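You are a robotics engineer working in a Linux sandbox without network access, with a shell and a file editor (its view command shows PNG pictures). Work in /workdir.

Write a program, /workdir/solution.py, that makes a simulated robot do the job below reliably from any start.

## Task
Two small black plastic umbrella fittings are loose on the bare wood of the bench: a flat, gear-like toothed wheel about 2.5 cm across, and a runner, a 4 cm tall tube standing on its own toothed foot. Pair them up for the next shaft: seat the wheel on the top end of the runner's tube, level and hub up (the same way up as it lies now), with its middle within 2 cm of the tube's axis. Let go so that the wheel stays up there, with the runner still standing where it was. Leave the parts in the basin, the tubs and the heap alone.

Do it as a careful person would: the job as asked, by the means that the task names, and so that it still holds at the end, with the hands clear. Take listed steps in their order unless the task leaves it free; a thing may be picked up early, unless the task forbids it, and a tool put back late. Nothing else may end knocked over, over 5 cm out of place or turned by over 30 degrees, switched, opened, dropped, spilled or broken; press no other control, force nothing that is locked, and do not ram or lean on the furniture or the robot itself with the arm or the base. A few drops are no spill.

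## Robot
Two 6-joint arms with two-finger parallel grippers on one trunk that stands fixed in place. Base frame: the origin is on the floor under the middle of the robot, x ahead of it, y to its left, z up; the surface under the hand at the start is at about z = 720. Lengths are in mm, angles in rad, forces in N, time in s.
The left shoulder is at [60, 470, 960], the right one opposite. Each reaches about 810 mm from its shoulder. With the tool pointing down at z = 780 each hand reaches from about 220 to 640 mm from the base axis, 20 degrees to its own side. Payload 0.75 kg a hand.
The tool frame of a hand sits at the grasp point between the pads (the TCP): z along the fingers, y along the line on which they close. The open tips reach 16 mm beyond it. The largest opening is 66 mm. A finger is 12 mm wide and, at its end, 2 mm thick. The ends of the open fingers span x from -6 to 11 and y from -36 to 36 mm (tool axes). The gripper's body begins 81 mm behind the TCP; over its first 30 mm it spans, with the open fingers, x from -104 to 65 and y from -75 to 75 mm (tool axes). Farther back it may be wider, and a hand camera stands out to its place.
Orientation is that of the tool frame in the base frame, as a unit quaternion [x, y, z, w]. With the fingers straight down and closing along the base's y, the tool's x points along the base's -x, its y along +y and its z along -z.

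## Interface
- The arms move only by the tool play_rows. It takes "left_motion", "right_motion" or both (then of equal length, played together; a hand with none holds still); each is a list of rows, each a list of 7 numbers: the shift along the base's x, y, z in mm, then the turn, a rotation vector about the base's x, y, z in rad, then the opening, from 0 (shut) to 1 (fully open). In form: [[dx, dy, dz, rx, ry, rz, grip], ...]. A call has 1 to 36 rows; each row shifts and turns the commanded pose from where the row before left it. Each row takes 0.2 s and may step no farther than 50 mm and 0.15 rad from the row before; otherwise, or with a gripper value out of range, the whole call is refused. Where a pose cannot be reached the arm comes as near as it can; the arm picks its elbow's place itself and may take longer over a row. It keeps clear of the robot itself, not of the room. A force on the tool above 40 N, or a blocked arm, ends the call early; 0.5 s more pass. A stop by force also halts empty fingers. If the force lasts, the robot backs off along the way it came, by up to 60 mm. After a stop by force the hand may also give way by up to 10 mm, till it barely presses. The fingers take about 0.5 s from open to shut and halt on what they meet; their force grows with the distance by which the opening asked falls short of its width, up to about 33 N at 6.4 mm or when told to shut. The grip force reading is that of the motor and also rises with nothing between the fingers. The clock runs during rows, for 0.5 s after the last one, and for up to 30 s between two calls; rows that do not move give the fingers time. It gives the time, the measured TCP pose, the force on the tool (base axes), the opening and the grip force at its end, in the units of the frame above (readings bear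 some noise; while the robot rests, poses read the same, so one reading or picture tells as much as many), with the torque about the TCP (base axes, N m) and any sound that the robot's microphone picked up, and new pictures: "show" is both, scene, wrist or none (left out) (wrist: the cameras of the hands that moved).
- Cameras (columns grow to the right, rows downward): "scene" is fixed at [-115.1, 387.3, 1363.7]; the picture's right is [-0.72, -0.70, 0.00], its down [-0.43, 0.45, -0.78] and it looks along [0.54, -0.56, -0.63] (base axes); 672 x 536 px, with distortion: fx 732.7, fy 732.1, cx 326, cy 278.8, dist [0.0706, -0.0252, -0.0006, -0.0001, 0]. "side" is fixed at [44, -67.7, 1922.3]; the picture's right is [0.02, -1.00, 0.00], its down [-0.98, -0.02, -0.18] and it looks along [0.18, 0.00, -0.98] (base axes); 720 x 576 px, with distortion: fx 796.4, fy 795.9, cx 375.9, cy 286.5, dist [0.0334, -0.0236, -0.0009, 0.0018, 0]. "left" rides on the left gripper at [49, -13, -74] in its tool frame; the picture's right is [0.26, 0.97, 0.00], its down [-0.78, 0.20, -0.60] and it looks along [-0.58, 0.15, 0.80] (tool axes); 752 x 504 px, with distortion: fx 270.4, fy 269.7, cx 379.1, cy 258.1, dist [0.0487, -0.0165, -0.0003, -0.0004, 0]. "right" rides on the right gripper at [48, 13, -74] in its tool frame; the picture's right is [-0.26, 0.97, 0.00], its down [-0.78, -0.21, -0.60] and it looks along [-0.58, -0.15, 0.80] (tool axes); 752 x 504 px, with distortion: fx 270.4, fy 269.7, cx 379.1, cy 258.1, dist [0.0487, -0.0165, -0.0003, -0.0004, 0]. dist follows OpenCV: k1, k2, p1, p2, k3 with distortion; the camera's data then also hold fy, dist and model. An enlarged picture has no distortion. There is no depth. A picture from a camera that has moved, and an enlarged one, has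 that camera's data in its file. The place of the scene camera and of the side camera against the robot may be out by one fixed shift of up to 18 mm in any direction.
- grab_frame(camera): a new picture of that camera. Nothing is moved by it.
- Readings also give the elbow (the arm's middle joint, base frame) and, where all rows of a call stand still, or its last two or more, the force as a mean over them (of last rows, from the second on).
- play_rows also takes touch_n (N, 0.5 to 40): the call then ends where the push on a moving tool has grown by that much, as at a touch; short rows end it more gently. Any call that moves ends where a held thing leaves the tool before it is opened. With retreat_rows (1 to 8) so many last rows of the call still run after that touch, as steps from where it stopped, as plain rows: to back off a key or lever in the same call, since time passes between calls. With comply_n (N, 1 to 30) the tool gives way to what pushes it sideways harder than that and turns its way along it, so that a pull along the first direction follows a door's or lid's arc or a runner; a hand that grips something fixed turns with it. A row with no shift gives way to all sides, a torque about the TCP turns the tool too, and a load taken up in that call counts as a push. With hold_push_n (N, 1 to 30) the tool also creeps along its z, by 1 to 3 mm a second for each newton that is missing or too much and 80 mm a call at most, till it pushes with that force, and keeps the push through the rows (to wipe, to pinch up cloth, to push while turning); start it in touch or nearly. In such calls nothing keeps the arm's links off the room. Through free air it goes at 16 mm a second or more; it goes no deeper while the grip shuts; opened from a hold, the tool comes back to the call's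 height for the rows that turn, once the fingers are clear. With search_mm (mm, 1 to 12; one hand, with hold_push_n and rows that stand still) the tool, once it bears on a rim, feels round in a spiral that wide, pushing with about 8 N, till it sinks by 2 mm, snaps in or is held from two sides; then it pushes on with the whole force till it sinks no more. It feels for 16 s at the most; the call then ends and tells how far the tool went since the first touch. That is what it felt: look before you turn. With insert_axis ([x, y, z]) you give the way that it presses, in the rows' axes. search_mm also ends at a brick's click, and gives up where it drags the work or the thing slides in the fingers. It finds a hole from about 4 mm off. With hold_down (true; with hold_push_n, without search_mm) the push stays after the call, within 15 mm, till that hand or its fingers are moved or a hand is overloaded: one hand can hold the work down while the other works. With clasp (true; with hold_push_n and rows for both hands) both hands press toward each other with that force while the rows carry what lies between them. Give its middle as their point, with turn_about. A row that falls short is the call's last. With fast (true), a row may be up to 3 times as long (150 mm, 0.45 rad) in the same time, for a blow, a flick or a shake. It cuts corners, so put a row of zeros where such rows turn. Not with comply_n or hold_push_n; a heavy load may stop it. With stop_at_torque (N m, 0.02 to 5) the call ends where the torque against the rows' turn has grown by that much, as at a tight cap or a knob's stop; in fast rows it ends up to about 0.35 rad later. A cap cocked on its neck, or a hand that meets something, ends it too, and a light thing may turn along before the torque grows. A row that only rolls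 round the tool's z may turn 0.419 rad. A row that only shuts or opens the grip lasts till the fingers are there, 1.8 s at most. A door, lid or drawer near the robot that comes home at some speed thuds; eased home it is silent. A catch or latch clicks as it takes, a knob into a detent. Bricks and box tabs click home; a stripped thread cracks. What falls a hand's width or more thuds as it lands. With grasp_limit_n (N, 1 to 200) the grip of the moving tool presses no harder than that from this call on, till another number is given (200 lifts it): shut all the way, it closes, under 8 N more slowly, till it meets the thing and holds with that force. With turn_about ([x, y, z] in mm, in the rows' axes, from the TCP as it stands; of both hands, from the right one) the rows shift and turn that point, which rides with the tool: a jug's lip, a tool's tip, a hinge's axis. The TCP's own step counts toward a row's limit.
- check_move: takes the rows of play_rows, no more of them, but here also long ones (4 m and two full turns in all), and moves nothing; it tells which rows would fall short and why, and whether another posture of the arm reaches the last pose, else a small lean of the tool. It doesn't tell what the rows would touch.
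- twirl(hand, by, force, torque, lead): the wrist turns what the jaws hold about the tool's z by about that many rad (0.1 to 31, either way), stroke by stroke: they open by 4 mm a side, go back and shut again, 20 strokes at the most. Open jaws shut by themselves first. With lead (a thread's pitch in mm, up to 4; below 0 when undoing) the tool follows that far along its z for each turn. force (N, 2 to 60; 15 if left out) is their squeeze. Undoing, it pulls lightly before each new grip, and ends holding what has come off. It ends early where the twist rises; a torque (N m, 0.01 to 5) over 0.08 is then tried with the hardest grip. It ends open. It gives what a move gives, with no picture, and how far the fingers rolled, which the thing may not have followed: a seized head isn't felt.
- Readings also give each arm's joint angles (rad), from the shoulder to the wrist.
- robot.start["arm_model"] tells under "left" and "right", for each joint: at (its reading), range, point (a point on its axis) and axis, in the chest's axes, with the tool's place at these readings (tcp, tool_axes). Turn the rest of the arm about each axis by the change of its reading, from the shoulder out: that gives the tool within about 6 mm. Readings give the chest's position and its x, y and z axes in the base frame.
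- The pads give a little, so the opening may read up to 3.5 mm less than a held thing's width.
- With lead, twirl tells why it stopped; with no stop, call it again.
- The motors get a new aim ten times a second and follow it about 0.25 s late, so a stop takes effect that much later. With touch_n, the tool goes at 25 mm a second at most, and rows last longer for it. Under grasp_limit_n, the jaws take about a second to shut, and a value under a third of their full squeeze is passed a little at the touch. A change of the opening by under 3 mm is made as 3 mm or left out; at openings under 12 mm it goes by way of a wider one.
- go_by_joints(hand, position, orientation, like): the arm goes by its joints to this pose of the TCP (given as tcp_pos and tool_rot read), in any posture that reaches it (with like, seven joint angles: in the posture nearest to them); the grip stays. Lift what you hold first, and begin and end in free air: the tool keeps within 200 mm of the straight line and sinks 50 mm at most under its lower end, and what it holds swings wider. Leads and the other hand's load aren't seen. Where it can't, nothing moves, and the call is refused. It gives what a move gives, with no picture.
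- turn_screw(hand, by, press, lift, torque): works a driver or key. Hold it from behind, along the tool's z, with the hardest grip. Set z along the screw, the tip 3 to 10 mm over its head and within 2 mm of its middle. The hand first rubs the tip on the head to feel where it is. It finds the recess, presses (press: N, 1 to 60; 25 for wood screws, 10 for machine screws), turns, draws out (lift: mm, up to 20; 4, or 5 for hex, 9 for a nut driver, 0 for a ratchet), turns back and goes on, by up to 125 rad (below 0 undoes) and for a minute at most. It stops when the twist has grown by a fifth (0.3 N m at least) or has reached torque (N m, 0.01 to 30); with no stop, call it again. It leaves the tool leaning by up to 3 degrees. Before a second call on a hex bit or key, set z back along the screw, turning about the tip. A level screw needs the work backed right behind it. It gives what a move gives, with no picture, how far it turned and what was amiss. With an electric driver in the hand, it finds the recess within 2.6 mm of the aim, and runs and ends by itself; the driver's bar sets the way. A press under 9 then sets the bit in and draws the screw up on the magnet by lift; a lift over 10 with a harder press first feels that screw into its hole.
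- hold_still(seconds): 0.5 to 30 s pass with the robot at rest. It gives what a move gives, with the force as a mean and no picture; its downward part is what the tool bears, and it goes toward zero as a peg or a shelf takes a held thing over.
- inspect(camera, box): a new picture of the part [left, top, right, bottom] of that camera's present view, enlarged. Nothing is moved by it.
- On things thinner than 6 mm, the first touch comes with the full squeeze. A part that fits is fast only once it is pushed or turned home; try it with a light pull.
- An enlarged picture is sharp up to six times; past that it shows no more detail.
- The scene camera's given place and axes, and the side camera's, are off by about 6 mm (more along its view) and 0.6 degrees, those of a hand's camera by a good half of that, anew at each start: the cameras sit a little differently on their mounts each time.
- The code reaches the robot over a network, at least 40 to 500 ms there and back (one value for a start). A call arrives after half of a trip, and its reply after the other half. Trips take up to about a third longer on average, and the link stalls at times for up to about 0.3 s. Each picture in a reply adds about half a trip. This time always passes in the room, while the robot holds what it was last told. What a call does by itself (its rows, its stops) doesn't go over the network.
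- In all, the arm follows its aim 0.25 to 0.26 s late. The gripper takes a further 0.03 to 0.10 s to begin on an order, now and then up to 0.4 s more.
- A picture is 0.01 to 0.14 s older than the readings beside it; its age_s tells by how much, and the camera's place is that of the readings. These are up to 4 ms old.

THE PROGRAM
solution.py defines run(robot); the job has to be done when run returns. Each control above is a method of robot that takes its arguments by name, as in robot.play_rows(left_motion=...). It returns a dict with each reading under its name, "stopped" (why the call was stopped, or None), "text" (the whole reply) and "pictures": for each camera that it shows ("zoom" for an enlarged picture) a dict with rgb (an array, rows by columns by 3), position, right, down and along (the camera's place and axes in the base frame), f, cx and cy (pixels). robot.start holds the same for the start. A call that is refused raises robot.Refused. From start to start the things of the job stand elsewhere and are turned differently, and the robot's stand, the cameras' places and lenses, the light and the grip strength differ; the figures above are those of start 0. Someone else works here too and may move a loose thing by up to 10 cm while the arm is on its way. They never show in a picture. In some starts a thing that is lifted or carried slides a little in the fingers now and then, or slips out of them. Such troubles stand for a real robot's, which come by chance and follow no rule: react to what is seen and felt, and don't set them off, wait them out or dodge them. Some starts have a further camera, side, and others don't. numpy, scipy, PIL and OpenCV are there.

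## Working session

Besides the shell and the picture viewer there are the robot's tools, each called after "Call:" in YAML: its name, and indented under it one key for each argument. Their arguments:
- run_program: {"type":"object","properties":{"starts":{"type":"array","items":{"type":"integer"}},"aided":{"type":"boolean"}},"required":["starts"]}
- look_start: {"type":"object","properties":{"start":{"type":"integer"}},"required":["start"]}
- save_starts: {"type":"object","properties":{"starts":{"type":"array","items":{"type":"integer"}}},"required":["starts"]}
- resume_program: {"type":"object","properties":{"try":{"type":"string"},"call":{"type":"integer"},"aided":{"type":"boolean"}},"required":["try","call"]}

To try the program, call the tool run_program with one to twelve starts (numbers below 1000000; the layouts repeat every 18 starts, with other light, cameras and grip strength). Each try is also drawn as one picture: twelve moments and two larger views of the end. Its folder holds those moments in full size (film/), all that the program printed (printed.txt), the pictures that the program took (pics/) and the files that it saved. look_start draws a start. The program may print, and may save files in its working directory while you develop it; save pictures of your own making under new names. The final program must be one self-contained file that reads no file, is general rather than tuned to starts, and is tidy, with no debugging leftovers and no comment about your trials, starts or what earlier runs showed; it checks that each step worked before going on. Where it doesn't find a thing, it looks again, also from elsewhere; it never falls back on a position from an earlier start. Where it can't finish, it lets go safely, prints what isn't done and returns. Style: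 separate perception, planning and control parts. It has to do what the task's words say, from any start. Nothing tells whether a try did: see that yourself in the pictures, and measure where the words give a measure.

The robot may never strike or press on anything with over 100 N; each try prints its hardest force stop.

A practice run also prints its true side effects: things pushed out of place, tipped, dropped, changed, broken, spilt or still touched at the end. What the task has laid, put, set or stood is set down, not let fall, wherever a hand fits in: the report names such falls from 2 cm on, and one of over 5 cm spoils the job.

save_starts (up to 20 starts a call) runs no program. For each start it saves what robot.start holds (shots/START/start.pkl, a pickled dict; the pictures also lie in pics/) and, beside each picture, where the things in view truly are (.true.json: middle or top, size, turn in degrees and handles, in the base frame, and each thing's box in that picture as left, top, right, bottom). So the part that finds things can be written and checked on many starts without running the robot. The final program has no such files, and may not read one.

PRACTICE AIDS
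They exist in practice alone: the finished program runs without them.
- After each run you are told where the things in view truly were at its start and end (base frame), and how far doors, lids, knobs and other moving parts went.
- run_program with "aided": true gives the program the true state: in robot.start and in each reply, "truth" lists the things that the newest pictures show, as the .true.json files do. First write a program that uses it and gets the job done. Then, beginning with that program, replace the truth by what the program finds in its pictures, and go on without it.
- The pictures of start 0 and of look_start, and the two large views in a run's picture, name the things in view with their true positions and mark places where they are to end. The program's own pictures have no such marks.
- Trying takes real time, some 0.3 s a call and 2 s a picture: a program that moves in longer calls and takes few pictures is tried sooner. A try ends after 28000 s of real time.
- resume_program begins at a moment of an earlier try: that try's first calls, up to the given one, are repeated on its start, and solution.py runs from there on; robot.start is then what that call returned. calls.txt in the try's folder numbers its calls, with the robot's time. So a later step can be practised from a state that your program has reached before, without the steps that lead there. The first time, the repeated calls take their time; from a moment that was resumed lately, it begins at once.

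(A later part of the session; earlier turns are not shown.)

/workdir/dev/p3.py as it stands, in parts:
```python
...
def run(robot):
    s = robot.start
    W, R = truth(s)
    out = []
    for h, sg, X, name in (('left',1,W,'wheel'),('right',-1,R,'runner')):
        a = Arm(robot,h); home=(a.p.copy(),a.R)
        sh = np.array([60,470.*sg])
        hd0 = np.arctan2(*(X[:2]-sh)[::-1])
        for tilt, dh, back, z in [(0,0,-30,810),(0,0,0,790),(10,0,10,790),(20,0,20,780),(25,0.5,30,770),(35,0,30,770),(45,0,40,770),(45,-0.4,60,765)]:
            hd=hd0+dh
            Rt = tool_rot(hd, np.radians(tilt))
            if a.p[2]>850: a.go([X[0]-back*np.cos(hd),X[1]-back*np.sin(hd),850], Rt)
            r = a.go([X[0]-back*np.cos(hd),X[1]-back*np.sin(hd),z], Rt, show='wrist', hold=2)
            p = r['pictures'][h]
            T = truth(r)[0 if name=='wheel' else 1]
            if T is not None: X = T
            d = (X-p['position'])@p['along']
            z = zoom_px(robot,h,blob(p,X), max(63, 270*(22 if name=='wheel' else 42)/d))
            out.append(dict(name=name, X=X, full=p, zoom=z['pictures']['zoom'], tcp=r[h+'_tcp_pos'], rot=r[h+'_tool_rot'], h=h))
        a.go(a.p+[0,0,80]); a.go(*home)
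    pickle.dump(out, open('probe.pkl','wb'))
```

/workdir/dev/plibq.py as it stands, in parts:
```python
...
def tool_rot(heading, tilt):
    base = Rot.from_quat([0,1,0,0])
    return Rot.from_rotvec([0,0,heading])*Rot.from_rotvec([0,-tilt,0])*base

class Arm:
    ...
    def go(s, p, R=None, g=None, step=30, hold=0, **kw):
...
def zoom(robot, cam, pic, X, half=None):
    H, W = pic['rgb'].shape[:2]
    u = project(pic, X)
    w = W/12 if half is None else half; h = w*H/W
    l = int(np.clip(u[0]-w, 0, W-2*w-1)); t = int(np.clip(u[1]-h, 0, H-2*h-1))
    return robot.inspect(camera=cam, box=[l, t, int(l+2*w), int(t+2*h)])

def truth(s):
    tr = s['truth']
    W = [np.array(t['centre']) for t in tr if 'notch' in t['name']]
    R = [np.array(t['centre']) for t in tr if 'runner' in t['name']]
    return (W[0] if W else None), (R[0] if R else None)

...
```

View /workdir/dev/a.png

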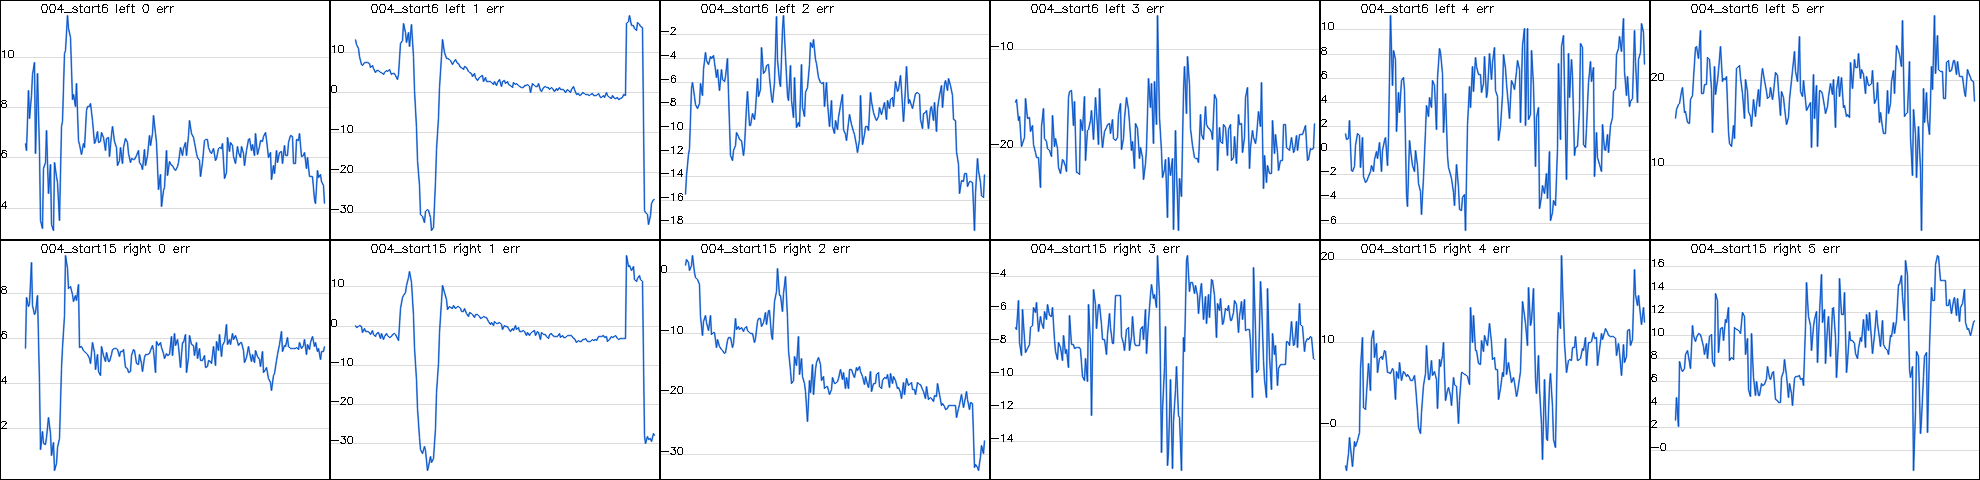

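```bash
cd /workdir; cat > dev/per.py <<'EOF'
import numpy as np, cv2, pickle
from scipy.spatial.transform import Rotation as Rot
np.set_printoptions(precision=2, suppress=True, linewidth=200)
UP = np.array([0.0, 0.0, 1.0])

def unit(v):
    return v / np.linalg.norm(v, axis=-1, keepdims=True)

def turn(rotvec):
    return Rot.from_rotvec(rotvec).as_matrix()

class View:
    def __init__(self, picture):
        self.rgb = picture["rgb"]
        self.position = np.array(picture["position"], float)
        self.axes = np.array([picture[k] for k in ("right", "down", "along")], float)
        self.f = float(picture["f"])
        self.focal = np.array([self.f, picture.get("fy", self.f)], float)
        self.centre = np.array([picture["cx"], picture["cy"]], float)
        dist = picture.get("dist")
        self.dist = np.zeros(5) if dist is None else np.array(dist, float)
        self.size = np.array(self.rgb.shape[1::-1])
        self._grad = {}

    def depth(self, points):
        return (np.asarray(points) - self.position) @ self.axes[2]

    def project(self, points):
        local = (np.asarray(points) - self.position) @ self.axes.T
        xy = local[..., :2] / np.maximum(local[..., 2:], 1.0)
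        r2 = np.minimum((xy ** 2).sum(-1, keepdims=True), 3.0)
        return self.centre + self.focal * xy * (1 + self.dist[0] * r2 + self.dist[1] * r2 ** 2)

    def ray(self, pixel):
        seen = (np.asarray(pixel, float) - self.centre) / self.focal
        xy = seen
        for _ in range(6):
            r2 = np.minimum((xy ** 2).sum(-1, keepdims=True), 3.0)
            xy = seen / (1 + self.dist[0] * r2 + self.dist[1] * r2 ** 2)
        return unit(np.concatenate([xy, np.ones_like(r2)], -1) @ self.axes)

    def on_level(self, pixel, z):
        ray = self.ray(pixel)
        return self.position + ray * (z - self.position[2]) / np.minimum(ray[..., 2:], -0.05)

    def gradients(self, blur):
        if blur not in self._grad:
            tone = np.log(cv2.GaussianBlur(self.rgb[:, :, ::2].astype(np.float32), (0, 0), blur) + 20)
            self._grad[blur] = np.dstack([cv2.Sobel(tone, cv2.CV_32F, 1, 0), cv2.Sobel(tone, cv2.CV_32F, 0, 1)]) * blur / 8
        return self._grad[blur]

    def edge_strength(self, pixels, normals, offsets, blur):
        at = (pixels[:, None] + normals[:, None] * offsets[None, :, None]).astype(np.float32)
        g = cv2.remap(self.gradients(blur), at[..., 0], at[..., 1], cv2.INTER_LINEAR)
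        nx, ny = normals[:, None, :1], normals[:, None, 1:]
        across = np.linalg.norm(g[..., :2] * nx + g[..., 2:] * ny, axis=-1)
        along = np.linalg.norm(g[..., :2] * ny - g[..., 2:] * nx, axis=-1)
        return np.maximum(across - along - 0.005, 0.0)

class Shape:
    TEETH = 8
    def __init__(self, bore, body, tooth, slot):
        self.bore, self.slot = bore, slot
        self.body, self.tooth = np.array(body, float), np.array(tooth, float)
        self.height, self.radius = self.body[-1, 1], self.tooth[:, 0].max()
        self.middle = UP * self.height / 2
        points, tangents = [], []
        for r, z in [*self.body, (bore, self.height)]:
            a = np.linspace(0, 2 * np.pi, 56, endpoint=False)
            points.append(np.c_[r * np.cos(a), r * np.sin(a), 0 * a + z])
            tangents.append(np.c_[-np.sin(a), np.cos(a), 0 * a])
        pitch = 2 * np.pi / self.TEETH
        p, t = [], []
        for r, z in self.tooth[1:]:
            edge = np.arcsin(slot / 2 / r)
            a = edge + (pitch - 2 * edge) * np.linspace(0.08, 0.92, 7)
            p.append(np.c_[r * np.cos(a), r * np.sin(a), 0 * a + z])
            t.append(np.c_[-np.sin(a), np.cos(a), 0 * a])
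        for side in (-1, 1):
            corners = np.c_[np.sqrt(self.tooth[:, 0] ** 2 - slot ** 2 / 4), np.full(len(self.tooth), side * slot / 2), self.tooth[:, 1]]
            for i, (a, b) in enumerate(zip(corners, corners[1:])):
                n = 5 if i in (0, len(corners) - 2) else 2
                p.append(a + (b - a) * ((np.arange(n) + 0.5) / n)[:, None])
                t.append(np.tile(unit(b - a), (n, 1)))
        for k in range(self.TEETH):
            spin = turn(UP * k * pitch)
            points.append(np.vstack(p) @ spin.T)
            tangents.append(np.vstack(t) @ spin.T)
        self.points, self.tangents = np.vstack(points), np.vstack(tangents)

    def contains(self, points, margin=0.15):
        x, y, z = np.moveaxis(points, -1, 0)
        r = np.hypot(x, y)
        pitch = 2 * np.pi / self.TEETH
        off_slot = r * np.abs(np.sin((np.arctan2(y, x) + pitch / 2) % pitch - pitch / 2))
        reach = np.interp(z, self.body[:, 1], self.body[:, 0])
        tooth = np.minimum(*(np.interp(z + dz, self.tooth[:, 1], self.tooth[:, 0]) for dz in (-margin, margin)))
        reach = np.where((off_slot > self.slot / 2 + margin) & (z < self.tooth[-1, 1]), np.maximum(reach, tooth), reach)
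        return (z > margin) & (z < self.height - margin) & (r > self.bore + margin) & (r < reach - margin)

    def hides(self, points, eye, steps):
        return self.contains(points[:, None] + unit(eye - points)[:, None] * steps[None, :, None]).any(1)

    def all_edges(self, eye):
        points, tangents = [self.points], [self.tangents]
        for i, ((r0, z0), (r1, z1)) in enumerate(zip(self.body, self.body[1:])):
            cos = (r0 + (r1 - r0) / (z1 - z0) * (eye[2] - z0)) / max(np.hypot(*eye[:2]), 1e-3)
            for side in (-1, 1):
                a = np.arctan2(eye[1], eye[0]) + side * np.arccos(np.clip(cos, -1, 1))
                ends = np.array([[r * np.cos(a), r * np.sin(a), z] for r, z in ((r0, z0), (r1, z1))])
                n = self.counts[i]
                points.append(ends[0] + (ends[1] - ends[0]) * ((np.arange(n) + 0.5) / n)[:, None] + (0 if abs(cos) < 1 else np.nan))
                tangents.append(np.tile(unit(ends[1] - ends[0]), (n, 1)))
        return np.vstack(points), np.vstack(tangents)

    def visible(self, eye):
        p, t = self.all_edges(eye)
        ok = ~np.isnan(p[:, 0])
        ok[ok] = ~self.hides(p[ok], eye, np.r_[0.4:6:0.4, 6:46:1.0])
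        return ok

    def outline_mask(self, view, place, origin, size):
        a = np.linspace(0, 2 * np.pi, 20, endpoint=False)
        mask = np.zeros(size[::-1], np.uint8)
        for profile in (self.body, self.tooth * [0.96, 1]):
            rings = [view.project(place + np.c_[r * np.cos(a), r * np.sin(a), 0 * a + z]) - origin for r, z in profile]
            for lower, upper in zip(rings, rings[1:]):
                cv2.fillConvexPoly(mask, cv2.convexHull(np.round(np.vstack([lower, upper]) * 16).astype(np.int32)), 255, cv2.LINE_AA, 4)
        return mask.astype(np.float32) / 255

def wheel_shape(p):
    bore, hub, h, R, z1, z2, z3, z4, rg, slot, z0 = p
    s = Shape(bore, [(hub, 0), (hub, h)], [(hub, z0), (R, z0 + 1e-3), (R, z1), (rg, z1 + 1e-3), (rg, z2), (R, z2 + 1e-3), (R, z3), (hub, z4)], slot)
    s.counts = [14]
    return s
def runner_shape(p):
    bore, r0, R, z1, z2, z3, z4, rg, slot, z0, za, zb, rn, zc, zd, rl, h, rt = p
    s = Shape(bore, [(r0, 0), (r0, za), (rn, zb), (rn, zc), (rl, zd), (rt, h)], [(r0, z0), (R, z0 + 1e-3), (R, z1), (rg, z1 + 1e-3), (rg, z2), (R, z2 + 1e-3), (R, z3), (r0, z4)], slot)
    s.counts = [32, 3, 12, 3, 2]
    return s
WP = [4.2, 6.7, 13, 11.9, 2.2, 4.2, 6.4, 8.5, 9, 2.8, 0]
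RP = [4.3, 7.0, 10.9, 2.6, 4.6, 7.2, 9, 8.5, 2.6, 0, 27, 29.5, 5.7, 39.5, 41.5, 6.9, 43.5, 6.5]

def observe(view, X, T, sigma):
    """sigma in mm"""
    px = view.project(X)
    d = view.project(X + 0.2 * T) - px
    scale = view.f / view.depth(X).mean()
    length = np.linalg.norm(d, axis=1) / (0.2 * scale)
    n = unit(d[:, ::-1] * [1, -1] + 1e-9)
    s = max(sigma * scale, 1.2)
    off = np.linspace(-2.5, 2.5, 21) * s
    e = view.edge_strength(px, n, off, 1.2 if s < 5 else 2.4)
    w = e ** 2 * np.exp(-0.5 * (off / s) ** 2)
    peak = np.sqrt(w.max(1))
    shift = (w * off).sum(1) / (w.sum(1) + 1e-9)
    conf = peak / (peak + 0.04) * np.minimum(length, 1) / (1 + (shift / s) ** 2)
    return px, n, shift, conf, scale

def fit(view, shape, pos, rot, sigmas=(0.8, 0.5, 0.3, 0.2, 0.12), axis_sd=0.1, axis=None):
    axis = rot[:, 2].copy() if axis is None else axis
    for sigma in sigmas:
        eye = rot.T @ (view.position - pos)
        vis = shape.visible(eye); P, T = shape.all_edges(eye); P, T = P[vis], T[vis]
        for _ in range(5):
            X = pos + P @ rot.T; mid = pos + rot @ shape.middle
            px, n, shift, conf, scale = observe(view, X, T @ rot.T, sigma)
            dX = np.stack([((view.project(X + 0.05 * e) - px) * n).sum(1) / 0.05 for e in np.eye(3)], 1)
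            J = np.c_[dX, np.cross(X - mid, dX)] / scale
            w = conf / (sigma * 4) ** 2
            H = J.T @ (J * w[:, None]) + np.diag([1e-3] * 3 + [1.0] * 3); g = J.T @ (w * shift / scale)
            a = rot[:, 2]
            H[3:, 3:] += (np.eye(3) - np.outer(a, a)) / axis_sd ** 2; g[3:] += np.cross(a, axis) / axis_sd ** 2
            step = 1.4 * np.linalg.solve(H, g)
            rot = turn(step[3:]) @ rot; pos = mid + step[:3] - rot @ shape.middle
    return pos, rot, conf.mean(), np.sqrt(np.diag(np.linalg.inv(H)))

def best_yaw(view, shape, pos, rot):
    sc = []
    ys = np.radians(np.arange(0, 45, 5))
    for y in ys:
        r = rot @ turn(UP * y); eye = r.T @ (view.position - pos)
        vis = shape.visible(eye); P, T = shape.all_edges(eye)
        sc.append(observe(view, pos + P[vis] @ r.T, T[vis] @ r.T, 0.4)[3].mean())
    return rot @ turn(UP * ys[np.argmax(sc)])

def woodness(rgb):
    f = rgb.astype(np.float32)
    return np.clip(f[..., 0] - f[..., 2], 0, None) + 0.25 * f[..., 0]

def coarse(view, shape, guess, scales=(0.8,0.87,0.93,1,1.07,1.15,1.25)):
    k = min(1, 2.0 * view.depth(guess) / view.f)
    small = View(dict(rgb=cv2.resize(view.rgb, None, fx=k, fy=k, interpolation=cv2.INTER_AREA), position=view.position, right=view.axes[0], down=view.axes[1], along=view.axes[2], f=view.f*k, cx=(view.centre[0]+.5)*k-.5, cy=(view.centre[1]+.5)*k-.5))
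    img = cv2.copyMakeBorder(woodness(small.rgb), 30,30,30,30, cv2.BORDER_REPLICATE)
    mid = guess + shape.middle
    for it in range(2):
        best = (-1, None)
        for s in scales:
            m = view.position + (mid - view.position) * s
            c = small.project(m); origin = np.round(c) - 100
            mask = shape.outline_mask(small, m - shape.middle, origin, (200, 200))
            x, y, w, h = cv2.boundingRect((mask > 0).astype(np.uint8))
            t = mask[y-4:y+h+4, x-4:x+w+4]
            if t.shape[0] > img.shape[0] or t.shape[1] > img.shape[1] or t.size == 0: continue
            r = cv2.matchTemplate(img, 1 - t, cv2.TM_CCOEFF_NORMED)
            _, v, _, loc = cv2.minMaxLoc(r)
            if v > best[0]:
                ray = small.ray(np.array(loc) - 30 + c - origin - [x-4, y-4])
                best = (v, view.position + ray * view.depth(m) / (ray @ view.axes[2]))
        mid = best[1]; scales = (0.95,0.975,1,1.025,1.05)
    return mid - shape.middle, best[0]

def draw(view, shape, pos, rot, im=None, col=(0,255,0)):
    if im is None: im = (255*(view.rgb[:,:,::-1]/255.)**0.6).astype(np.uint8).copy()
    eye = rot.T @ (view.position - pos); vis = shape.visible(eye); P, T = shape.all_edges(eye)
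    for p in view.project(pos + P[vis] @ rot.T):
        cv2.circle(im, tuple(np.round(p*16).astype(int).tolist()), 14, col, -1, cv2.LINE_AA, 4)
    return im
EOF
cat > dev/cal.py <<'EOF'
exec(open('dev/per.py').read())
import time,sys
D={'wheel':[],'runner':[]}
for f in ['005_start10','006_start12']:
    for i,r in enumerate(pickle.load(open(f'runs/{f}/probe.pkl','rb'))):
        if (f=='005_start10' and 2<=i<8) or (f=='006_start12' and i in(6,7)): continue
        D[r['name']].append((View(r['zoom']),np.array([*r['X'][:2],720.])))
o=pickle.load(open('runs/003_start6/probe.pkl','rb'))
for i,n in [(0,'wheel'),(1,'runner'),(2,'wheel'),(3,'runner'),(5,'wheel'),(7,'runner')]:
    D[n].append((View(o[i]['pictures']['zoom']),np.array([456,98,720.] if n=='wheel' else [472,37,720.])))
for name,mk,par,fixed in [('wheel',wheel_shape,np.array(WP,float),[3,10]),('runner',runner_shape,np.array(RP,float),[2,9])]:
    sh=mk(par); poses=[]
    for v,X in D[name]:
        p,sc=coarse(v,sh,X); r=best_yaw(v,sh,p,np.eye(3)); p,r,c,sd=fit(v,sh,p,r); poses.append([p,r,c,sc])
    for it in range(16):
        sig=[0.5,0.3,0.2,0.12][it//4]
        sh=mk(par); n=len(par); H=np.eye(n)*2; g=np.zeros(n)
        shs=[mk(par+0.01*e) for e in np.eye(n)]
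        for (v,X),ps in zip(D[name],poses):
            ps[0],ps[1],ps[2],sd=fit(v,sh,ps[0],ps[1],sigmas=(sig,),axis=UP)
            if ps[2]<0.2: continue
            pos,rot=ps[:2]; eye=rot.T@(v.position-pos); vis=sh.visible(eye); P,T=sh.all_edges(eye)
            X=pos+P[vis]@rot.T; px,nn,shift,conf,scale=observe(v,X,T[vis]@rot.T,sig)
            dX=np.stack([((v.project(X+0.05*e)-px)*nn).sum(1)/0.05 for e in np.eye(3)],1)/scale
            A=np.c_[dX,np.cross(X-pos,dX)]
            B=np.nan_to_num(np.stack([(((s.all_edges(eye)[0][vis]-P[vis])@rot.T)*dX).sum(1)/0.01 for s in shs],1))
            w=np.sqrt(conf)[:,None]; A*=w;B*=w; y=shift/scale*w[:,0]
            Q=np.linalg.qr(A)[0]; B-=Q@(Q.T@B); y-=Q@(Q.T@y)
            H+=B.T@B; g+=B.T@y
        for k in fixed: H[k,k]+=1e6
        par+=1.3*np.linalg.solve(H,g)
    print(name,np.round(par,2).tolist())
    sh=mk(par); ims=[]
    for (v,X),ps in zip(D[name],poses):
        print('  ',ps[0]-X,np.degrees(ps[1][:2,2]),'conf %.2f ncc %.2f'%tuple(ps[2:]),'d %.0f'%np.linalg.norm(v.position-X))
        im=draw(v,sh,*ps[:2]); c=v.project(ps[0]+sh.middle); ims.append(cv2.getRectSubPix(im,(400,460),tuple(c))[::-1,::-1])
    sel=[1,3,5,7] if name=='wheel' else [0,3,5,10]
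    cv2.imwrite(f'dev/{name}.png',np.hstack([ims[i] for i in sel]))
cv2.imwrite('dev/a.png',np.vstack([cv2.imread('dev/wheel.png'),cv2.imread('dev/runner.png')]))
EOF
time python3 dev/cal.py
```

```text
wheel [4.58, 7.09, 12.12, 11.9, 1.76, 1.76, 7.12, 7.55, 9.44, 3.11, 0.0]
   [ 0.78 -8.42 -4.34] [0.82 2.46] conf 0.49 ncc 0.90 d 197
   [-1.8  -8.74 -4.71] [1.19 2.71] conf 0.49 ncc 0.90 d 187
   [ 9.35  9.08 -7.09] [-4.3  -2.76] conf 0.50 ncc 0.89 d 171
   [ 2.23  2.23 -5.16] [-3.23 -3.72] conf 0.51 ncc 0.91 d 142
   [-1.08 -0.41 -5.3 ] [-3.6  -4.21] conf 0.53 ncc 0.92 d 146
   [-6.84 -5.24 -5.78] [-3.43 -4.39] conf 0.54 ncc 0.93 d 142
   [ -3.86 -12.58  -1.82] [-3.36 -4.29] conf 0.53 ncc 0.92 d 142
   [-12.87 -13.13  -6.26] [-3.73 -4.34] conf 0.50 ncc 0.93 d 140
   [-8.66 -1.72 -6.41] [-0.29 -0.76] conf 0.57 ncc 0.88 d 713
   [ 6.56  3.21 -3.05] [0.62 0.45] conf 0.52 ncc 0.90 d 826
   [ 7.87 -6.93  0.8 ] [-0.29 -0.72] conf 0.55 ncc 0.92 d 147
runner [4.38, 6.79, 10.9, 2.77, 4.95, 7.83, 8.23, 7.33, 2.94, 0.0, 25.69, 29.07, 5.34, 37.26, 39.42, 6.78, 41.21, 6.46]
   [-0.11  2.87  1.22] [ 0.33 -1.  ] conf 0.50 ncc 0.88 d 199
   [1.82 1.77 1.01] [ 0.14 -1.22] conf 0.52 ncc 0.88 d 188
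   [0.75 1.28 1.53] [-0.18 -0.65] conf 0.49 ncc 0.89 d 155
   [2.95 0.19 2.05] [-0.9   0.13] conf 0.49 ncc 0.90 d 150
   [3.57 2.06 2.98] [-1.33 -0.55] conf 0.48 ncc 0.91 d 162
   [ 4.08 -3.09  1.46] [-1.54  1.31] conf 0.44 ncc 0.92 d 159
   [ 6.53 -4.1   1.85] [-2.04  1.67] conf 0.42 ncc 0.91 d 165
   [ 6.43 -4.16  1.82] [-2.06  1.65] conf 0.43 ncc 0.92 d 165
   [-2.44  4.05  8.47] [-3.04 -0.1 ] conf 0.51 ncc 0.86 d 171
   [-4.94  3.14  9.46] [-2.76 -0.06] conf 0.47 ncc 0.87 d 139
   [-6.56  2.92 10.14] [-2.6  -0.24] conf 0.48 ncc 0.90 d 142
   [-9.02  2.66 10.47] [-2.28 -0.43] conf 0.48 ncc 0.86 d 140
   [-6.07 -8.73  5.94] [-1.98  1.53] conf 0.46 ncc 0.88 d 144
   [-11.17  -6.55   7.65] [-1.71  1.53] conf 0.43 ncc 0.70 d 138
   [-11.25  -6.75   8.02] [-1.72  1.59] conf 0.43 ncc 0.73 d 139
   [-11.97  -6.44  -2.5 ] [ 2.18 -1.4 ] conf 0.11 ncc 0.62 d 156
   [ 1.48  3.05 17.24] [-0.33 -0.14] conf 0.54 ncc 0.89 d 719
   [-2.94  2.61 26.3 ] [ 0.07 -0.05] conf 0.52 ncc 0.91 d 830
   [ 5.78 -4.95  5.13] [-0.78 -0.6 ] conf 0.50 ncc 0.90 d 160
real	0m15.565s
user	0m15.150s
sys	0m0.519s
```

View /workdir/dev/a.png

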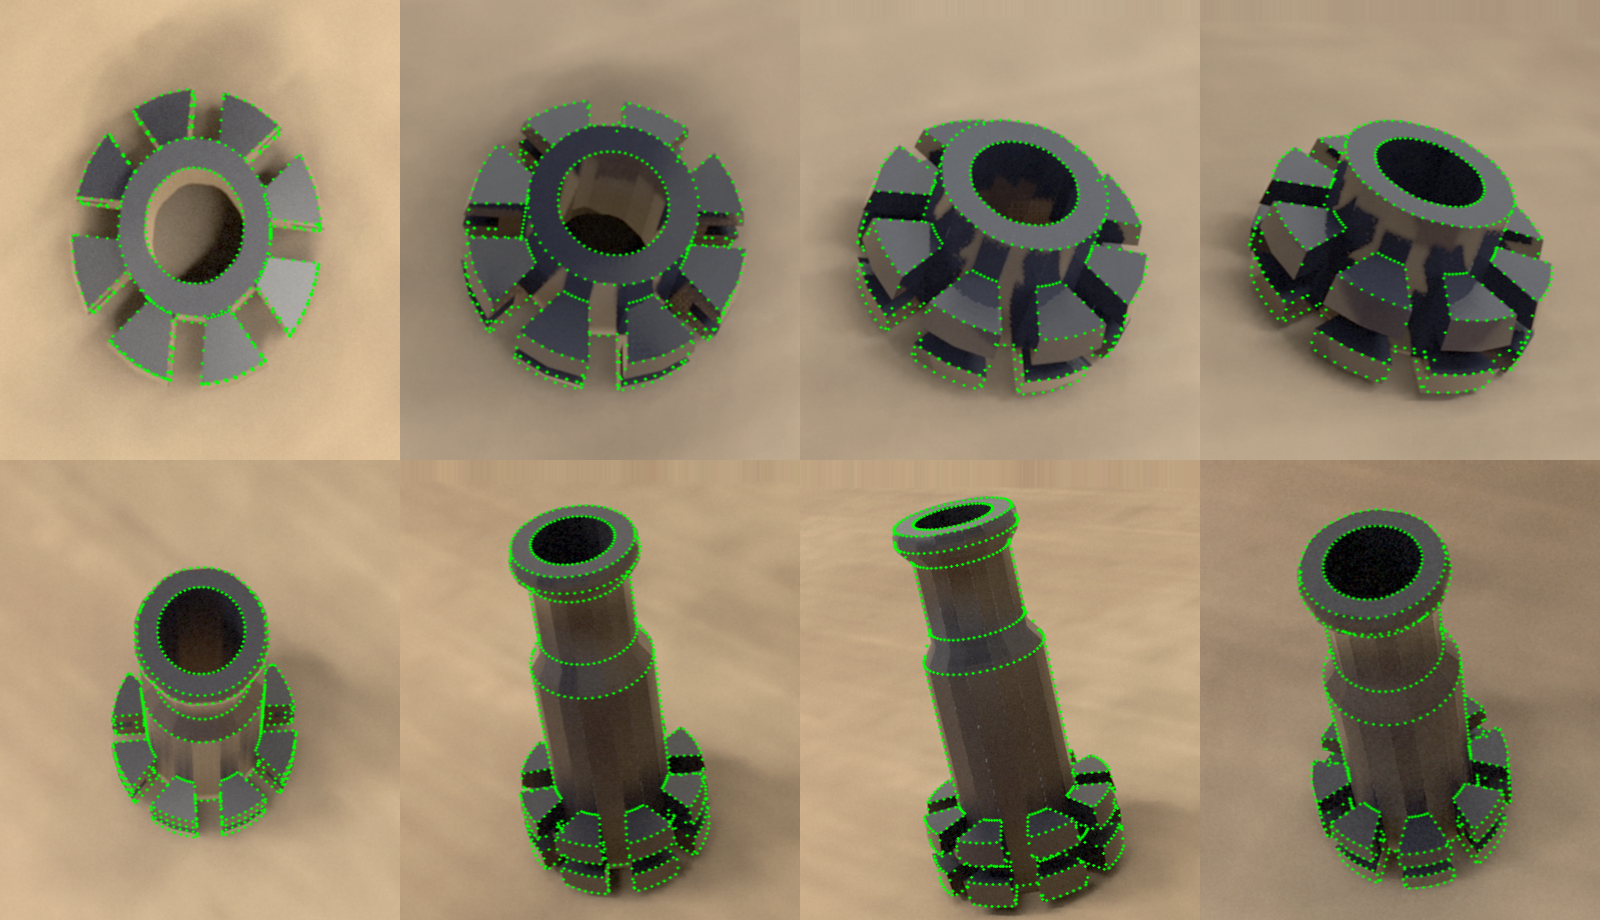

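```bash
cd /workdir; sed -i 's/^WP = .*/WP = [4.58, 7.09, 12.9, 11.9, 2.9, 5.2, 7.9, 8.35, 8.0, 3.11, 0.8]/' dev/per.py
python3 - <<'EOF'
import re,numpy as np
s=open('/workdir/dev/per.py').read()
p=np.array([4.38, 6.79, 10.9, 2.77, 4.95, 7.83, 8.23, 7.33, 2.94, 0.0, 25.69, 29.07, 5.34, 37.26, 39.42, 6.78, 41.21, 6.46])*1.035
for k in (3,4,5,6,9,10,11,13,14,16): p[k]+=0.8
s=re.sub(r'RP = .*','RP = '+str(np.round(p,2).tolist()),s,1)
open('/workdir/dev/per.py','w').write(s)
EOF
sed -i "s/\[3,10\]/[3,2]/; s/\[2,9\]/[2,16]/; s/sig=\[0.5,0.3,0.2,0.12\]/sig=[0.3,0.2,0.15,0.12]/; s/^        print('  ',ps/        if 0: print('  ',ps/" dev/cal.py; python3 dev/cal.py
cat > dev/p4.py <<'EOF'
def zoom_px(robot, cam, u, w, W=752, H=504):
    h = w*H/W
    l = int(np.clip(u[0]-w, 0, W-2*w-1)); t = int(np.clip(u[1]-h, 0, H-2*h-1))
    return robot.inspect(camera=cam, box=[l, t, int(l+2*w), int(t+2*h)])

def run(robot):
    s = robot.start
    W, R = truth(s)
    out = []
    for cam in ['scene','side']:
        for X,name in ((W,'wheel'),(R,'runner')):
            out.append(dict(name=name,X=X,zoom=zoom(robot, cam, s['pictures'][cam], X)['pictures']['zoom']))
    for h, sg in (('left',1),('right',-1)):
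        a = Arm(robot,h); home=(a.p.copy(),a.R)
        sh = np.array([60,470.*sg]); X=np.array([370,130.*sg+10,810])
        hd = np.arctan2(*(X[:2]-sh)[::-1])
        a.go(X, tool_rot(hd,0))
        for g in (1,0.65,0.36):
            r=a.go(X, g=g, hold=3, show='wrist')
            p=r['pictures'][h]; tip=np.array(r[h+'_tcp_pos'])+Rot.from_quat(r[h+'_tool_rot']).apply([0,0,5])
            z=zoom_px(robot,h,project(p,tip),135)
            out.append(dict(name='fingers',h=h,full=p,zoom=z['pictures']['zoom'],tcp=r[h+'_tcp_pos'],rot=r[h+'_tool_rot'],w=r[h+'_gripper_width']))
        for cam in ['scene']:
            out.append(dict(name='outside',h=h,zoom=zoom(robot, cam, s['pictures'][cam], tip)['pictures']['zoom'],tcp=r[h+'_tcp_pos'],rot=r[h+'_tool_rot'],w=r[h+'_gripper_width']))
        a.go(*home)
    pickle.dump(out, open('probe.pkl','wb'))
EOF
cat dev/plibq.py dev/p4.py > solution.py
```

```text
wheel [4.58, 7.09, 12.9, 11.9, 2.42, 4.66, 7.86, 8.3, 7.52, 3.08, 0.66]
runner [4.53, 7.02, 11.28, 3.61, 5.87, 8.86, 9.28, 6.88, 3.04, 0.77, 27.36, 30.92, 5.53, 39.35, 41.63, 7.02, 43.45, 6.68]<stdin>:5: DeprecationWarning: 'count' is passed as positional argument
```

Call:
run_program:
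  starts: [4,8,13]
  aided: true

```text
start 4: the program ran to its end; ended at 19 s after 22 calls; force stops 0; side effects: none; picture: runs/007_start4/film.png
truly, at the start (base frame, mm): fallen notch middle [489.0, 29.0, 726.0], turned 110.0 degrees; upright runner in the heap middle [455.0, -68.0, 742.0], turned 115.0 degrees; umbrella rib middle [525.0, 83.0, 721.0], turned -90.0 degrees; spare end of the long tie wire middle [545.0, -229.0, 720.0], turned to 0.0 degrees (shut -130.0, open 130.0); spare end of the long tie wire middle [545.0, -246.0, 720.0], turned to -0.0 degrees (shut -130.0, open 130.0); spare end of the long tie wire middle [545.0, -264.0, 720.0], turned 91.0 degrees; umbrella rib middle [543.0, 79.0, 721.0], turned -90.0 degrees; umbrella rib middle [559.0, 75.0, 721.0], turned -90.0 degrees; umbrella rib middle [577.0, 83.0, 721.0], turned -90.0 degrees; stretcher middle [528.0, -61.0, 721.0], turned to 0.0 degrees (shut 0.0, open 165.0); stretcher middle [546.0, -65.0, 721.0], turned to 0.0 degrees (shut 0.0, open 165.0); umbrella rib middle [593.0, 79.0, 721.0], turned -90.0 degrees; spare end of the tie wire of the set middle [306.0, 402.0, 721.0], turned -175.0 degrees; spare end of the tie wire of the set middle [289.0, 400.0, 721.0], turned to -0.0 degrees (shut -130.0, open 130.0); stretcher middle [562.0, -69.0, 721.0], turned to 0.0 degrees (shut 0.0, open 165.0); spare end of the tie wire of the set middle [273.0, 399.0, 721.0], turned to -0.0 degrees (shut -130.0, open 130.0)
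truly, at the end (base frame, mm): fallen notch middle [489.0, 29.0, 726.0], turned 110.0 degrees; upright runner in the heap middle [455.0, -68.0, 742.0], turned 115.0 degrees; umbrella rib middle [525.0, 83.0, 721.0], turned -90.0 degrees; spare end of the long tie wire middle [545.0, -229.0, 720.0], turned to 0.0 degrees (shut -130.0, open 130.0); spare end of the long tie wire middle [545.0, -246.0, 720.0], turned to -0.0 degrees (shut -130.0, open 130.0); spare end of the long tie wire middle [545.0, -264.0, 720.0], turned 91.0 degrees; umbrella rib middle [543.0, 79.0, 721.0], turned -90.0 degrees; umbrella rib middle [559.0, 75.0, 721.0], turned -90.0 degrees; umbrella rib middle [577.0, 83.0, 721.0], turned -90.0 degrees; stretcher middle [528.0, -61.0, 721.0], turned to 0.0 degrees (shut 0.0, open 165.0); stretcher middle [546.0, -65.0, 721.0], turned to 0.0 degrees (shut 0.0, open 165.0); umbrella rib middle [593.0, 79.0, 721.0], turned -90.0 degrees; stretcher middle [562.0, -69.0, 721.0], turned to 0.0 degrees (shut 0.0, open 165.0); umbrella rib middle [611.0, 75.0, 721.0], turned -90.0 degrees; stretcher middle [580.0, -61.0, 721.0], turned to 0.0 degrees (shut 0.0, open 165.0); umbrella rib middle [627.0, 83.0, 721.0], turned -90.0 degrees
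truly, parts that move: spare end of the long tie wire turns from -130 (shut) to 130 (open) degrees: 0 at the start, 0 to 0 on the way, 0 at the end; spare end of the long tie wire turns from -130 (shut) to 130 (open) degrees: -0 at the start, -0 to -0 on the way, -0 at the end; stretcher turns from 0 (shut) to 165 (open) degrees: 0 at the start, 0 to 0 on the way, 0 at the end; stretcher turns from 0 (shut) to 165 (open) degrees: 0 at the start, 0 to 0 on the way, 0 at the end; spare end of the tie wire of the set turns from -130 (shut) to 130 (open) degrees: -0 at the start, -0 to -0 on the way, -0 at the end; stretcher turns from 0 (shut) to 165 (open) degrees: 0 at the start, 0 to 0 on the way, 0 at the end; spare end of the tie wire of the set turns from -130 (shut) to 130 (open) degrees: -0 at the start, -0 to -0 on the way, -0 at the end; stretcher turns from 0 (shut) to 165 (open) degrees: 0 at the start, 0 to 0 on the way, 0 at the end

start 8: the program ran to its end; ended at 24 s after 22 calls; force stops 0; side effects: none; picture: runs/007_start8/film.png
truly, at the start (base frame, mm): fallen notch middle [404.0, 48.0, 726.0], turned -80.0 degrees; upright runner in the heap middle [351.0, -42.0, 742.0], turned 74.0 degrees; stretcher middle [528.0, -111.0, 721.0], turned to 0.0 degrees (shut 0.0, open 165.0); stretcher middle [546.0, -115.0, 721.0], turned to 0.0 degrees (shut 0.0, open 165.0); umbrella rib middle [525.0, 33.0, 721.0], turned -90.0 degrees; stretcher middle [562.0, -119.0, 721.0], turned to 0.0 degrees (shut 0.0, open 165.0); umbrella rib middle [543.0, 29.0, 721.0], turned -90.0 degrees; stretcher middle [580.0, -111.0, 721.0], turned to 0.0 degrees (shut 0.0, open 165.0); umbrella rib middle [559.0, 25.0, 721.0], turned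 -90.0 degrees; stretcher middle [596.0, -115.0, 721.0], turned to 0.0 degrees (shut 0.0, open 165.0); umbrella rib middle [577.0, 33.0, 721.0], turned -90.0 degrees; stretcher middle [614.0, -119.0, 721.0], turned to 0.0 degrees (shut 0.0, open 165.0); umbrella rib middle [593.0, 29.0, 721.0], turned -90.0 degrees; stretcher middle [630.0, -111.0, 721.0], turned to 0.0 degrees (shut 0.0, open 165.0); umbrella rib middle [611.0, 25.0, 721.0], turned -90.0 degrees; umbrella rib middle [627.0, 33.0, 721.0], turned -90.0 degrees
truly, at the end (base frame, mm): fallen notch middle [404.0, 48.0, 726.0], turned -80.0 degrees; upright runner in the heap middle [351.0, -42.0, 742.0], turned 74.0 degrees; stretcher middle [528.0, -111.0, 721.0], turned to 0.0 degrees (shut 0.0, open 165.0); stretcher middle [546.0, -115.0, 721.0], turned to 0.0 degrees (shut 0.0, open 165.0); stretcher middle [562.0, -119.0, 721.0], turned to 0.0 degrees (shut 0.0, open 165.0); umbrella rib middle [525.0, 33.0, 721.0], turned -90.0 degrees; umbrella rib middle [543.0, 29.0, 721.0], turned -90.0 degrees; stretcher middle [580.0, -111.0, 721.0], turned to 0.0 degrees (shut 0.0, open 165.0); umbrella rib middle [559.0, 25.0, 721.0], turned -90.0 degrees; stretcher middle [596.0, -115.0, 721.0], turned to 0.0 degrees (shut 0.0, open 165.0); umbrella rib middle [577.0, 33.0, 721.0], turned -90.0 degrees; stretcher middle [614.0, -119.0, 721.0], turned to 0.0 degrees (shut 0.0, open 165.0); umbrella rib middle [593.0, 29.0, 721.0], turned -90.0 degrees; stretcher middle [630.0, -111.0, 721.0], turned to 0.0 degrees (shut 0.0, open 165.0); umbrella rib middle [611.0, 25.0, 721.0], turned -90.0 degrees; stretcher middle [648.0, -115.0, 721.0], turned to 0.0 degrees (shut 0.0, open 165.0)
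truly, parts that move: stretcher turns from 0 (shut) to 165 (open) degrees: 0 at the start, 0 to 0 on the way, 0 at the end; stretcher turns from 0 (shut) to 165 (open) degrees: 0 at the start, 0 to 0 on the way, 0 at the end; stretcher turns from 0 (shut) to 165 (open) degrees: 0 at the start, 0 to 0 on the way, 0 at the end; stretcher turns from 0 (shut) to 165 (open) degrees: 0 at the start, 0 to 0 on the way, 0 at the end; stretcher turns from 0 (shut) to 165 (open) degrees: 0 at the start, 0 to 0 on the way, 0 at the end; stretcher turns from 0 (shut) to 165 (open) degrees: 0 at the start, 0 to 0 on the way, 0 at the end; stretcher turns from 0 (shut) to 165 (open) degrees: 0 at the start, 0 to 0 on the way, 0 at the end; stretcher turns from 0 (shut) to 165 (open) degrees: 0 at the start, 0 to 0 on the way, 0 at the end

start 13: the program ran to its end; ended at 24 s after 22 calls; force stops 0; side effects: none; picture: runs/007_start13/film.png
truly, at the start (base frame, mm): fallen notch middle [504.0, 130.0, 726.0], turned -120.0 degrees; upright runner in the heap middle [376.0, -115.0, 742.0], turned -4.0 degrees; stretcher middle [528.0, -11.0, 721.0], turned to 0.0 degrees (shut 0.0, open 165.0); stretcher middle [546.0, -15.0, 721.0], turned to 0.0 degrees (shut 0.0, open 165.0); stretcher middle [562.0, -19.0, 721.0], turned to 0.0 degrees (shut 0.0, open 165.0); stretcher middle [580.0, -11.0, 721.0], turned to 0.0 degrees (shut 0.0, open 165.0); stretcher middle [596.0, -15.0, 721.0], turned to 0.0 degrees (shut 0.0, open 165.0); stretcher middle [614.0, -19.0, 721.0], turned to 0.0 degrees (shut 0.0, open 165.0); umbrella rib middle [525.0, 133.0, 721.0], turned -90.0 degrees; stretcher middle [630.0, -11.0, 721.0], turned to 0.0 degrees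 (shut 0.0, open 165.0); umbrella rib middle [543.0, 129.0, 721.0], turned -90.0 degrees; umbrella rib middle [559.0, 125.0, 721.0], turned -90.0 degrees; stretcher middle [648.0, -15.0, 721.0], turned to 0.0 degrees (shut 0.0, open 165.0); umbrella rib middle [577.0, 133.0, 721.0], turned -90.0 degrees; umbrella rib middle [593.0, 129.0, 721.0], turned -90.0 degrees; spare end of the tie wire of the set middle [289.0, 450.0, 721.0], turned to -0.0 degrees (shut -130.0, open 130.0)
truly, at the end (base frame, mm): fallen notch middle [504.0, 130.0, 726.0], turned -120.0 degrees; upright runner in the heap middle [376.0, -115.0, 742.0], turned -4.0 degrees; stretcher middle [528.0, -11.0, 721.0], turned to 0.0 degrees (shut 0.0, open 165.0); stretcher middle [546.0, -15.0, 721.0], turned to 0.0 degrees (shut 0.0, open 165.0); stretcher middle [562.0, -19.0, 721.0], turned to 0.0 degrees (shut 0.0, open 165.0); stretcher middle [580.0, -11.0, 721.0], turned to 0.0 degrees (shut 0.0, open 165.0); stretcher middle [596.0, -15.0, 721.0], turned to 0.0 degrees (shut 0.0, open 165.0); stretcher middle [614.0, -19.0, 721.0], turned to 0.0 degrees (shut 0.0, open 165.0); umbrella rib middle [525.0, 133.0, 721.0], turned -90.0 degrees; stretcher middle [630.0, -11.0, 721.0], turned to 0.0 degrees (shut 0.0, open 165.0); umbrella rib middle [543.0, 129.0, 721.0], turned -90.0 degrees; umbrella rib middle [559.0, 125.0, 721.0], turned -90.0 degrees; stretcher middle [648.0, -15.0, 721.0], turned to 0.0 degrees (shut 0.0, open 165.0); umbrella rib middle [577.0, 133.0, 721.0], turned -90.0 degrees; umbrella rib middle [593.0, 129.0, 721.0], turned -90.0 degrees; umbrella rib middle [611.0, 125.0, 721.0], turned -90.0 degrees
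truly, parts that move: stretcher turns from 0 (shut) to 165 (open) degrees: 0 at the start, 0 to 0 on the way, 0 at the end; stretcher turns from 0 (shut) to 165 (open) degrees: 0 at the start, 0 to 0 on the way, 0 at the end; stretcher turns from 0 (shut) to 165 (open) degrees: 0 at the start, 0 to 0 on the way, 0 at the end; stretcher turns from 0 (shut) to 165 (open) degrees: 0 at the start, 0 to 0 on the way, 0 at the end; stretcher turns from 0 (shut) to 165 (open) degrees: 0 at the start, 0 to 0 on the way, 0 at the end; stretcher turns from 0 (shut) to 165 (open) degrees: 0 at the start, 0 to 0 on the way, 0 at the end; stretcher turns from 0 (shut) to 165 (open) degrees: 0 at the start, 0 to 0 on the way, 0 at the end; stretcher turns from 0 (shut) to 165 (open) degrees: 0 at the start, 0 to 0 on the way, 0 at the end
```

```bash
cd /workdir; python3 -c "
import pickle,numpy as np,cv2,glob
o=pickle.load(open(sorted(glob.glob('runs/*_start13/probe.pkl'))[-1],'rb'))
g=lambda im:(255*(im[:,:,::-1]/255.)**0.5).astype(np.uint8)
ims=[g(cv2.resize(o[i]['zoom']['rgb'],(752,504))) for i in (4,6,7,11)]
print([r.get('w') for r in o])
cv2.imwrite('dev/a.png',np.vstack([np.hstack(ims[:2]),np.hstack(ims[2:])]))
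"
```

```text
[None, None, None, None, 66.0, 43.0, 24.0, 24.0, 66.0, 43.0, 24.0, 24.0]
```

View /workdir/dev/a.png

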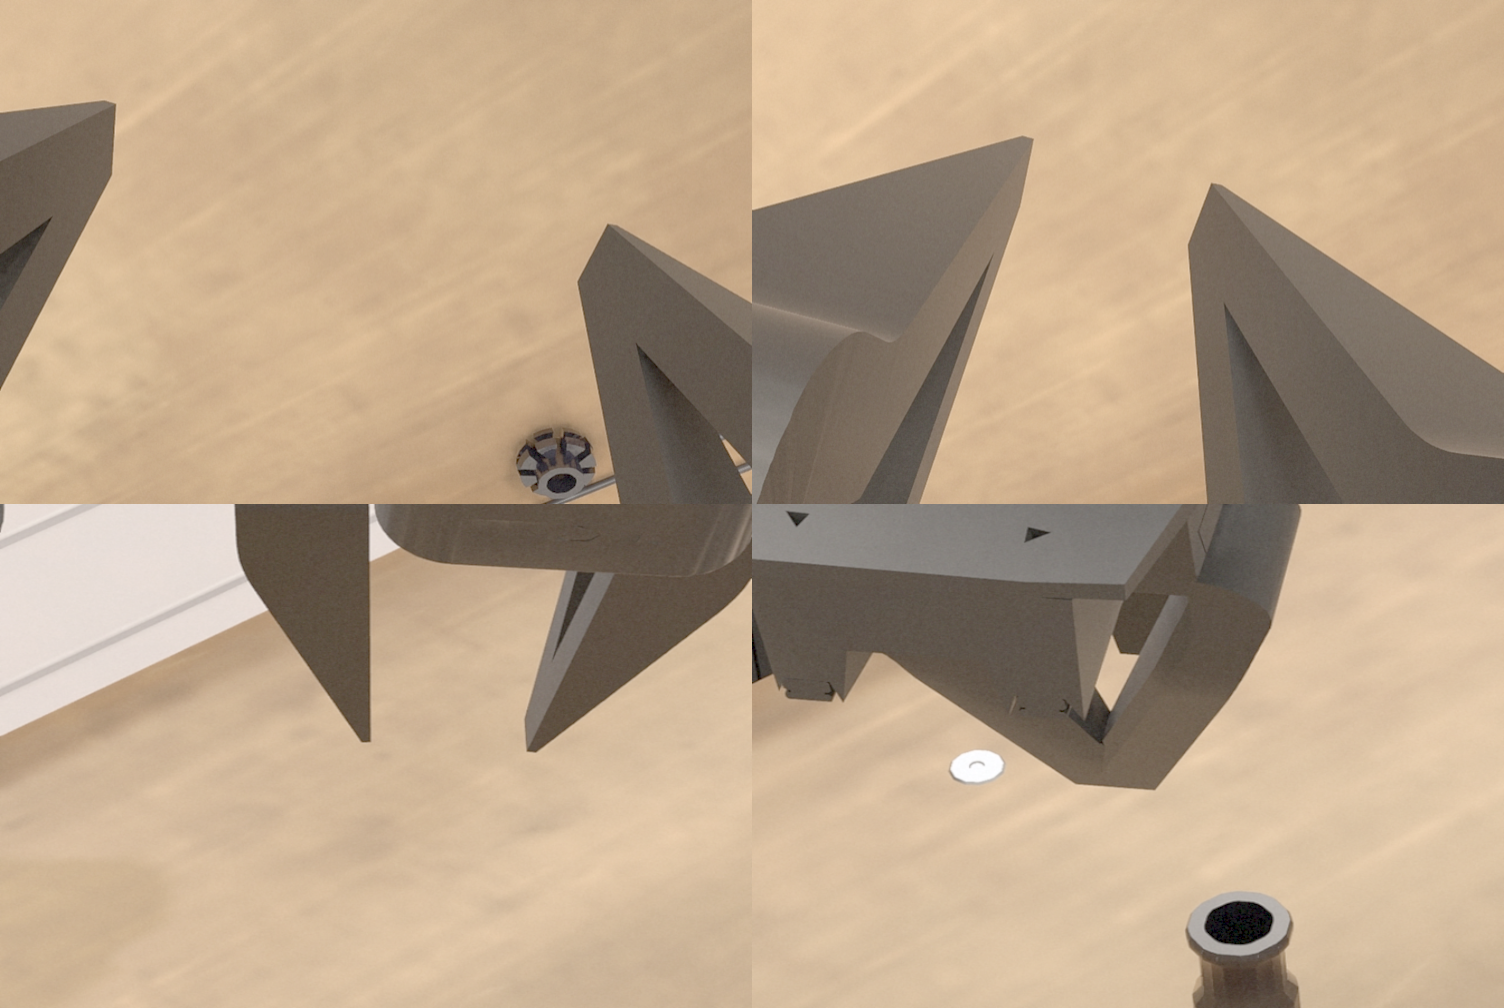

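```bash
cd /workdir; cat > dev/fing.py <<'EOF'
exec(open('dev/per.py').read())
import glob
o=pickle.load(open(sorted(glob.glob('runs/*_start13/probe.pkl'))[-1],'rb'))
def tv(r):
    v=View(r['zoom']); R=Rot.from_quat(r['rot']).as_matrix(); v.position=R.T@(v.position-r['tcp']); v.axes=v.axes@R; return v
a,b=tv(o[4]),tv(o[6]); print(a.size,a.position,b.position)
def tri(obs):
    A=np.zeros((3,3));g=np.zeros(3)
    for v,px,y in obs:
        d=v.ray(np.array(px)*v.size/[752,504]); M=np.eye(3)-np.outer(d,d); A+=M; g+=M@(v.position-[0,y,0])
    return np.linalg.solve(A,g)
F=tri([(a,(116,104),-33),(a,(608,224),33),(b,(281,139),-12),(b,(461,183),12)])
B=tri([(a,(111,176),-33),(a,(578,283),33),(b,(269,206),-12),(b,(436,245),12)])
print('front',F,'back',B)
def onplane(v,px,y):
    d=v.ray(np.array(px)*v.size/[752,504]); return v.position+d*(y+F[1]-v.position[1])/d[1]
print('back edge',onplane(a,(0,390),-33),onplane(a,(620,503),33),onplane(b,(455,503),12))
print('front edge',onplane(a,(0,152),-33),onplane(a,(751,345),33),onplane(b,(668,436),12))
print('hole',onplane(a,(51,216),-33),onplane(a,(637,343),33),onplane(b,(472,302),12))
print('outer tip', onplane(a,(107,100),-34.5), 'outer edge', [onplane(b,(0,210),-12-t) for t in (10,14,18)])
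EOF
python3 dev/fing.py
```

```text
[752 503] [ 48.86 -14.44 -74.45] [ 49.26 -14.74 -74.46]
front [ 6.69 -2.29 15.43] back [-3.43 -2.23 15.56]
back edge [ -7.02 -35.29 -21.88] [-10.25  30.71 -18.9 ] [ -7.76   9.71 -25.5 ]
front edge [ 17.21 -35.29 -20.43] [ 15.24  30.71 -20.91] [ 23.3    9.71 -44.85]
hole [  4.1  -35.29  -8.08] [ 2.31 30.71 -5.33] [ 3.7   9.71 -6.76]
outer tip [  5.76 -36.79  17.48] outer edge [array([ 32.08, -24.29, -49.58]), array([ 24.88, -28.29, -39.16]), array([ 17.69, -32.29, -28.74])]
```

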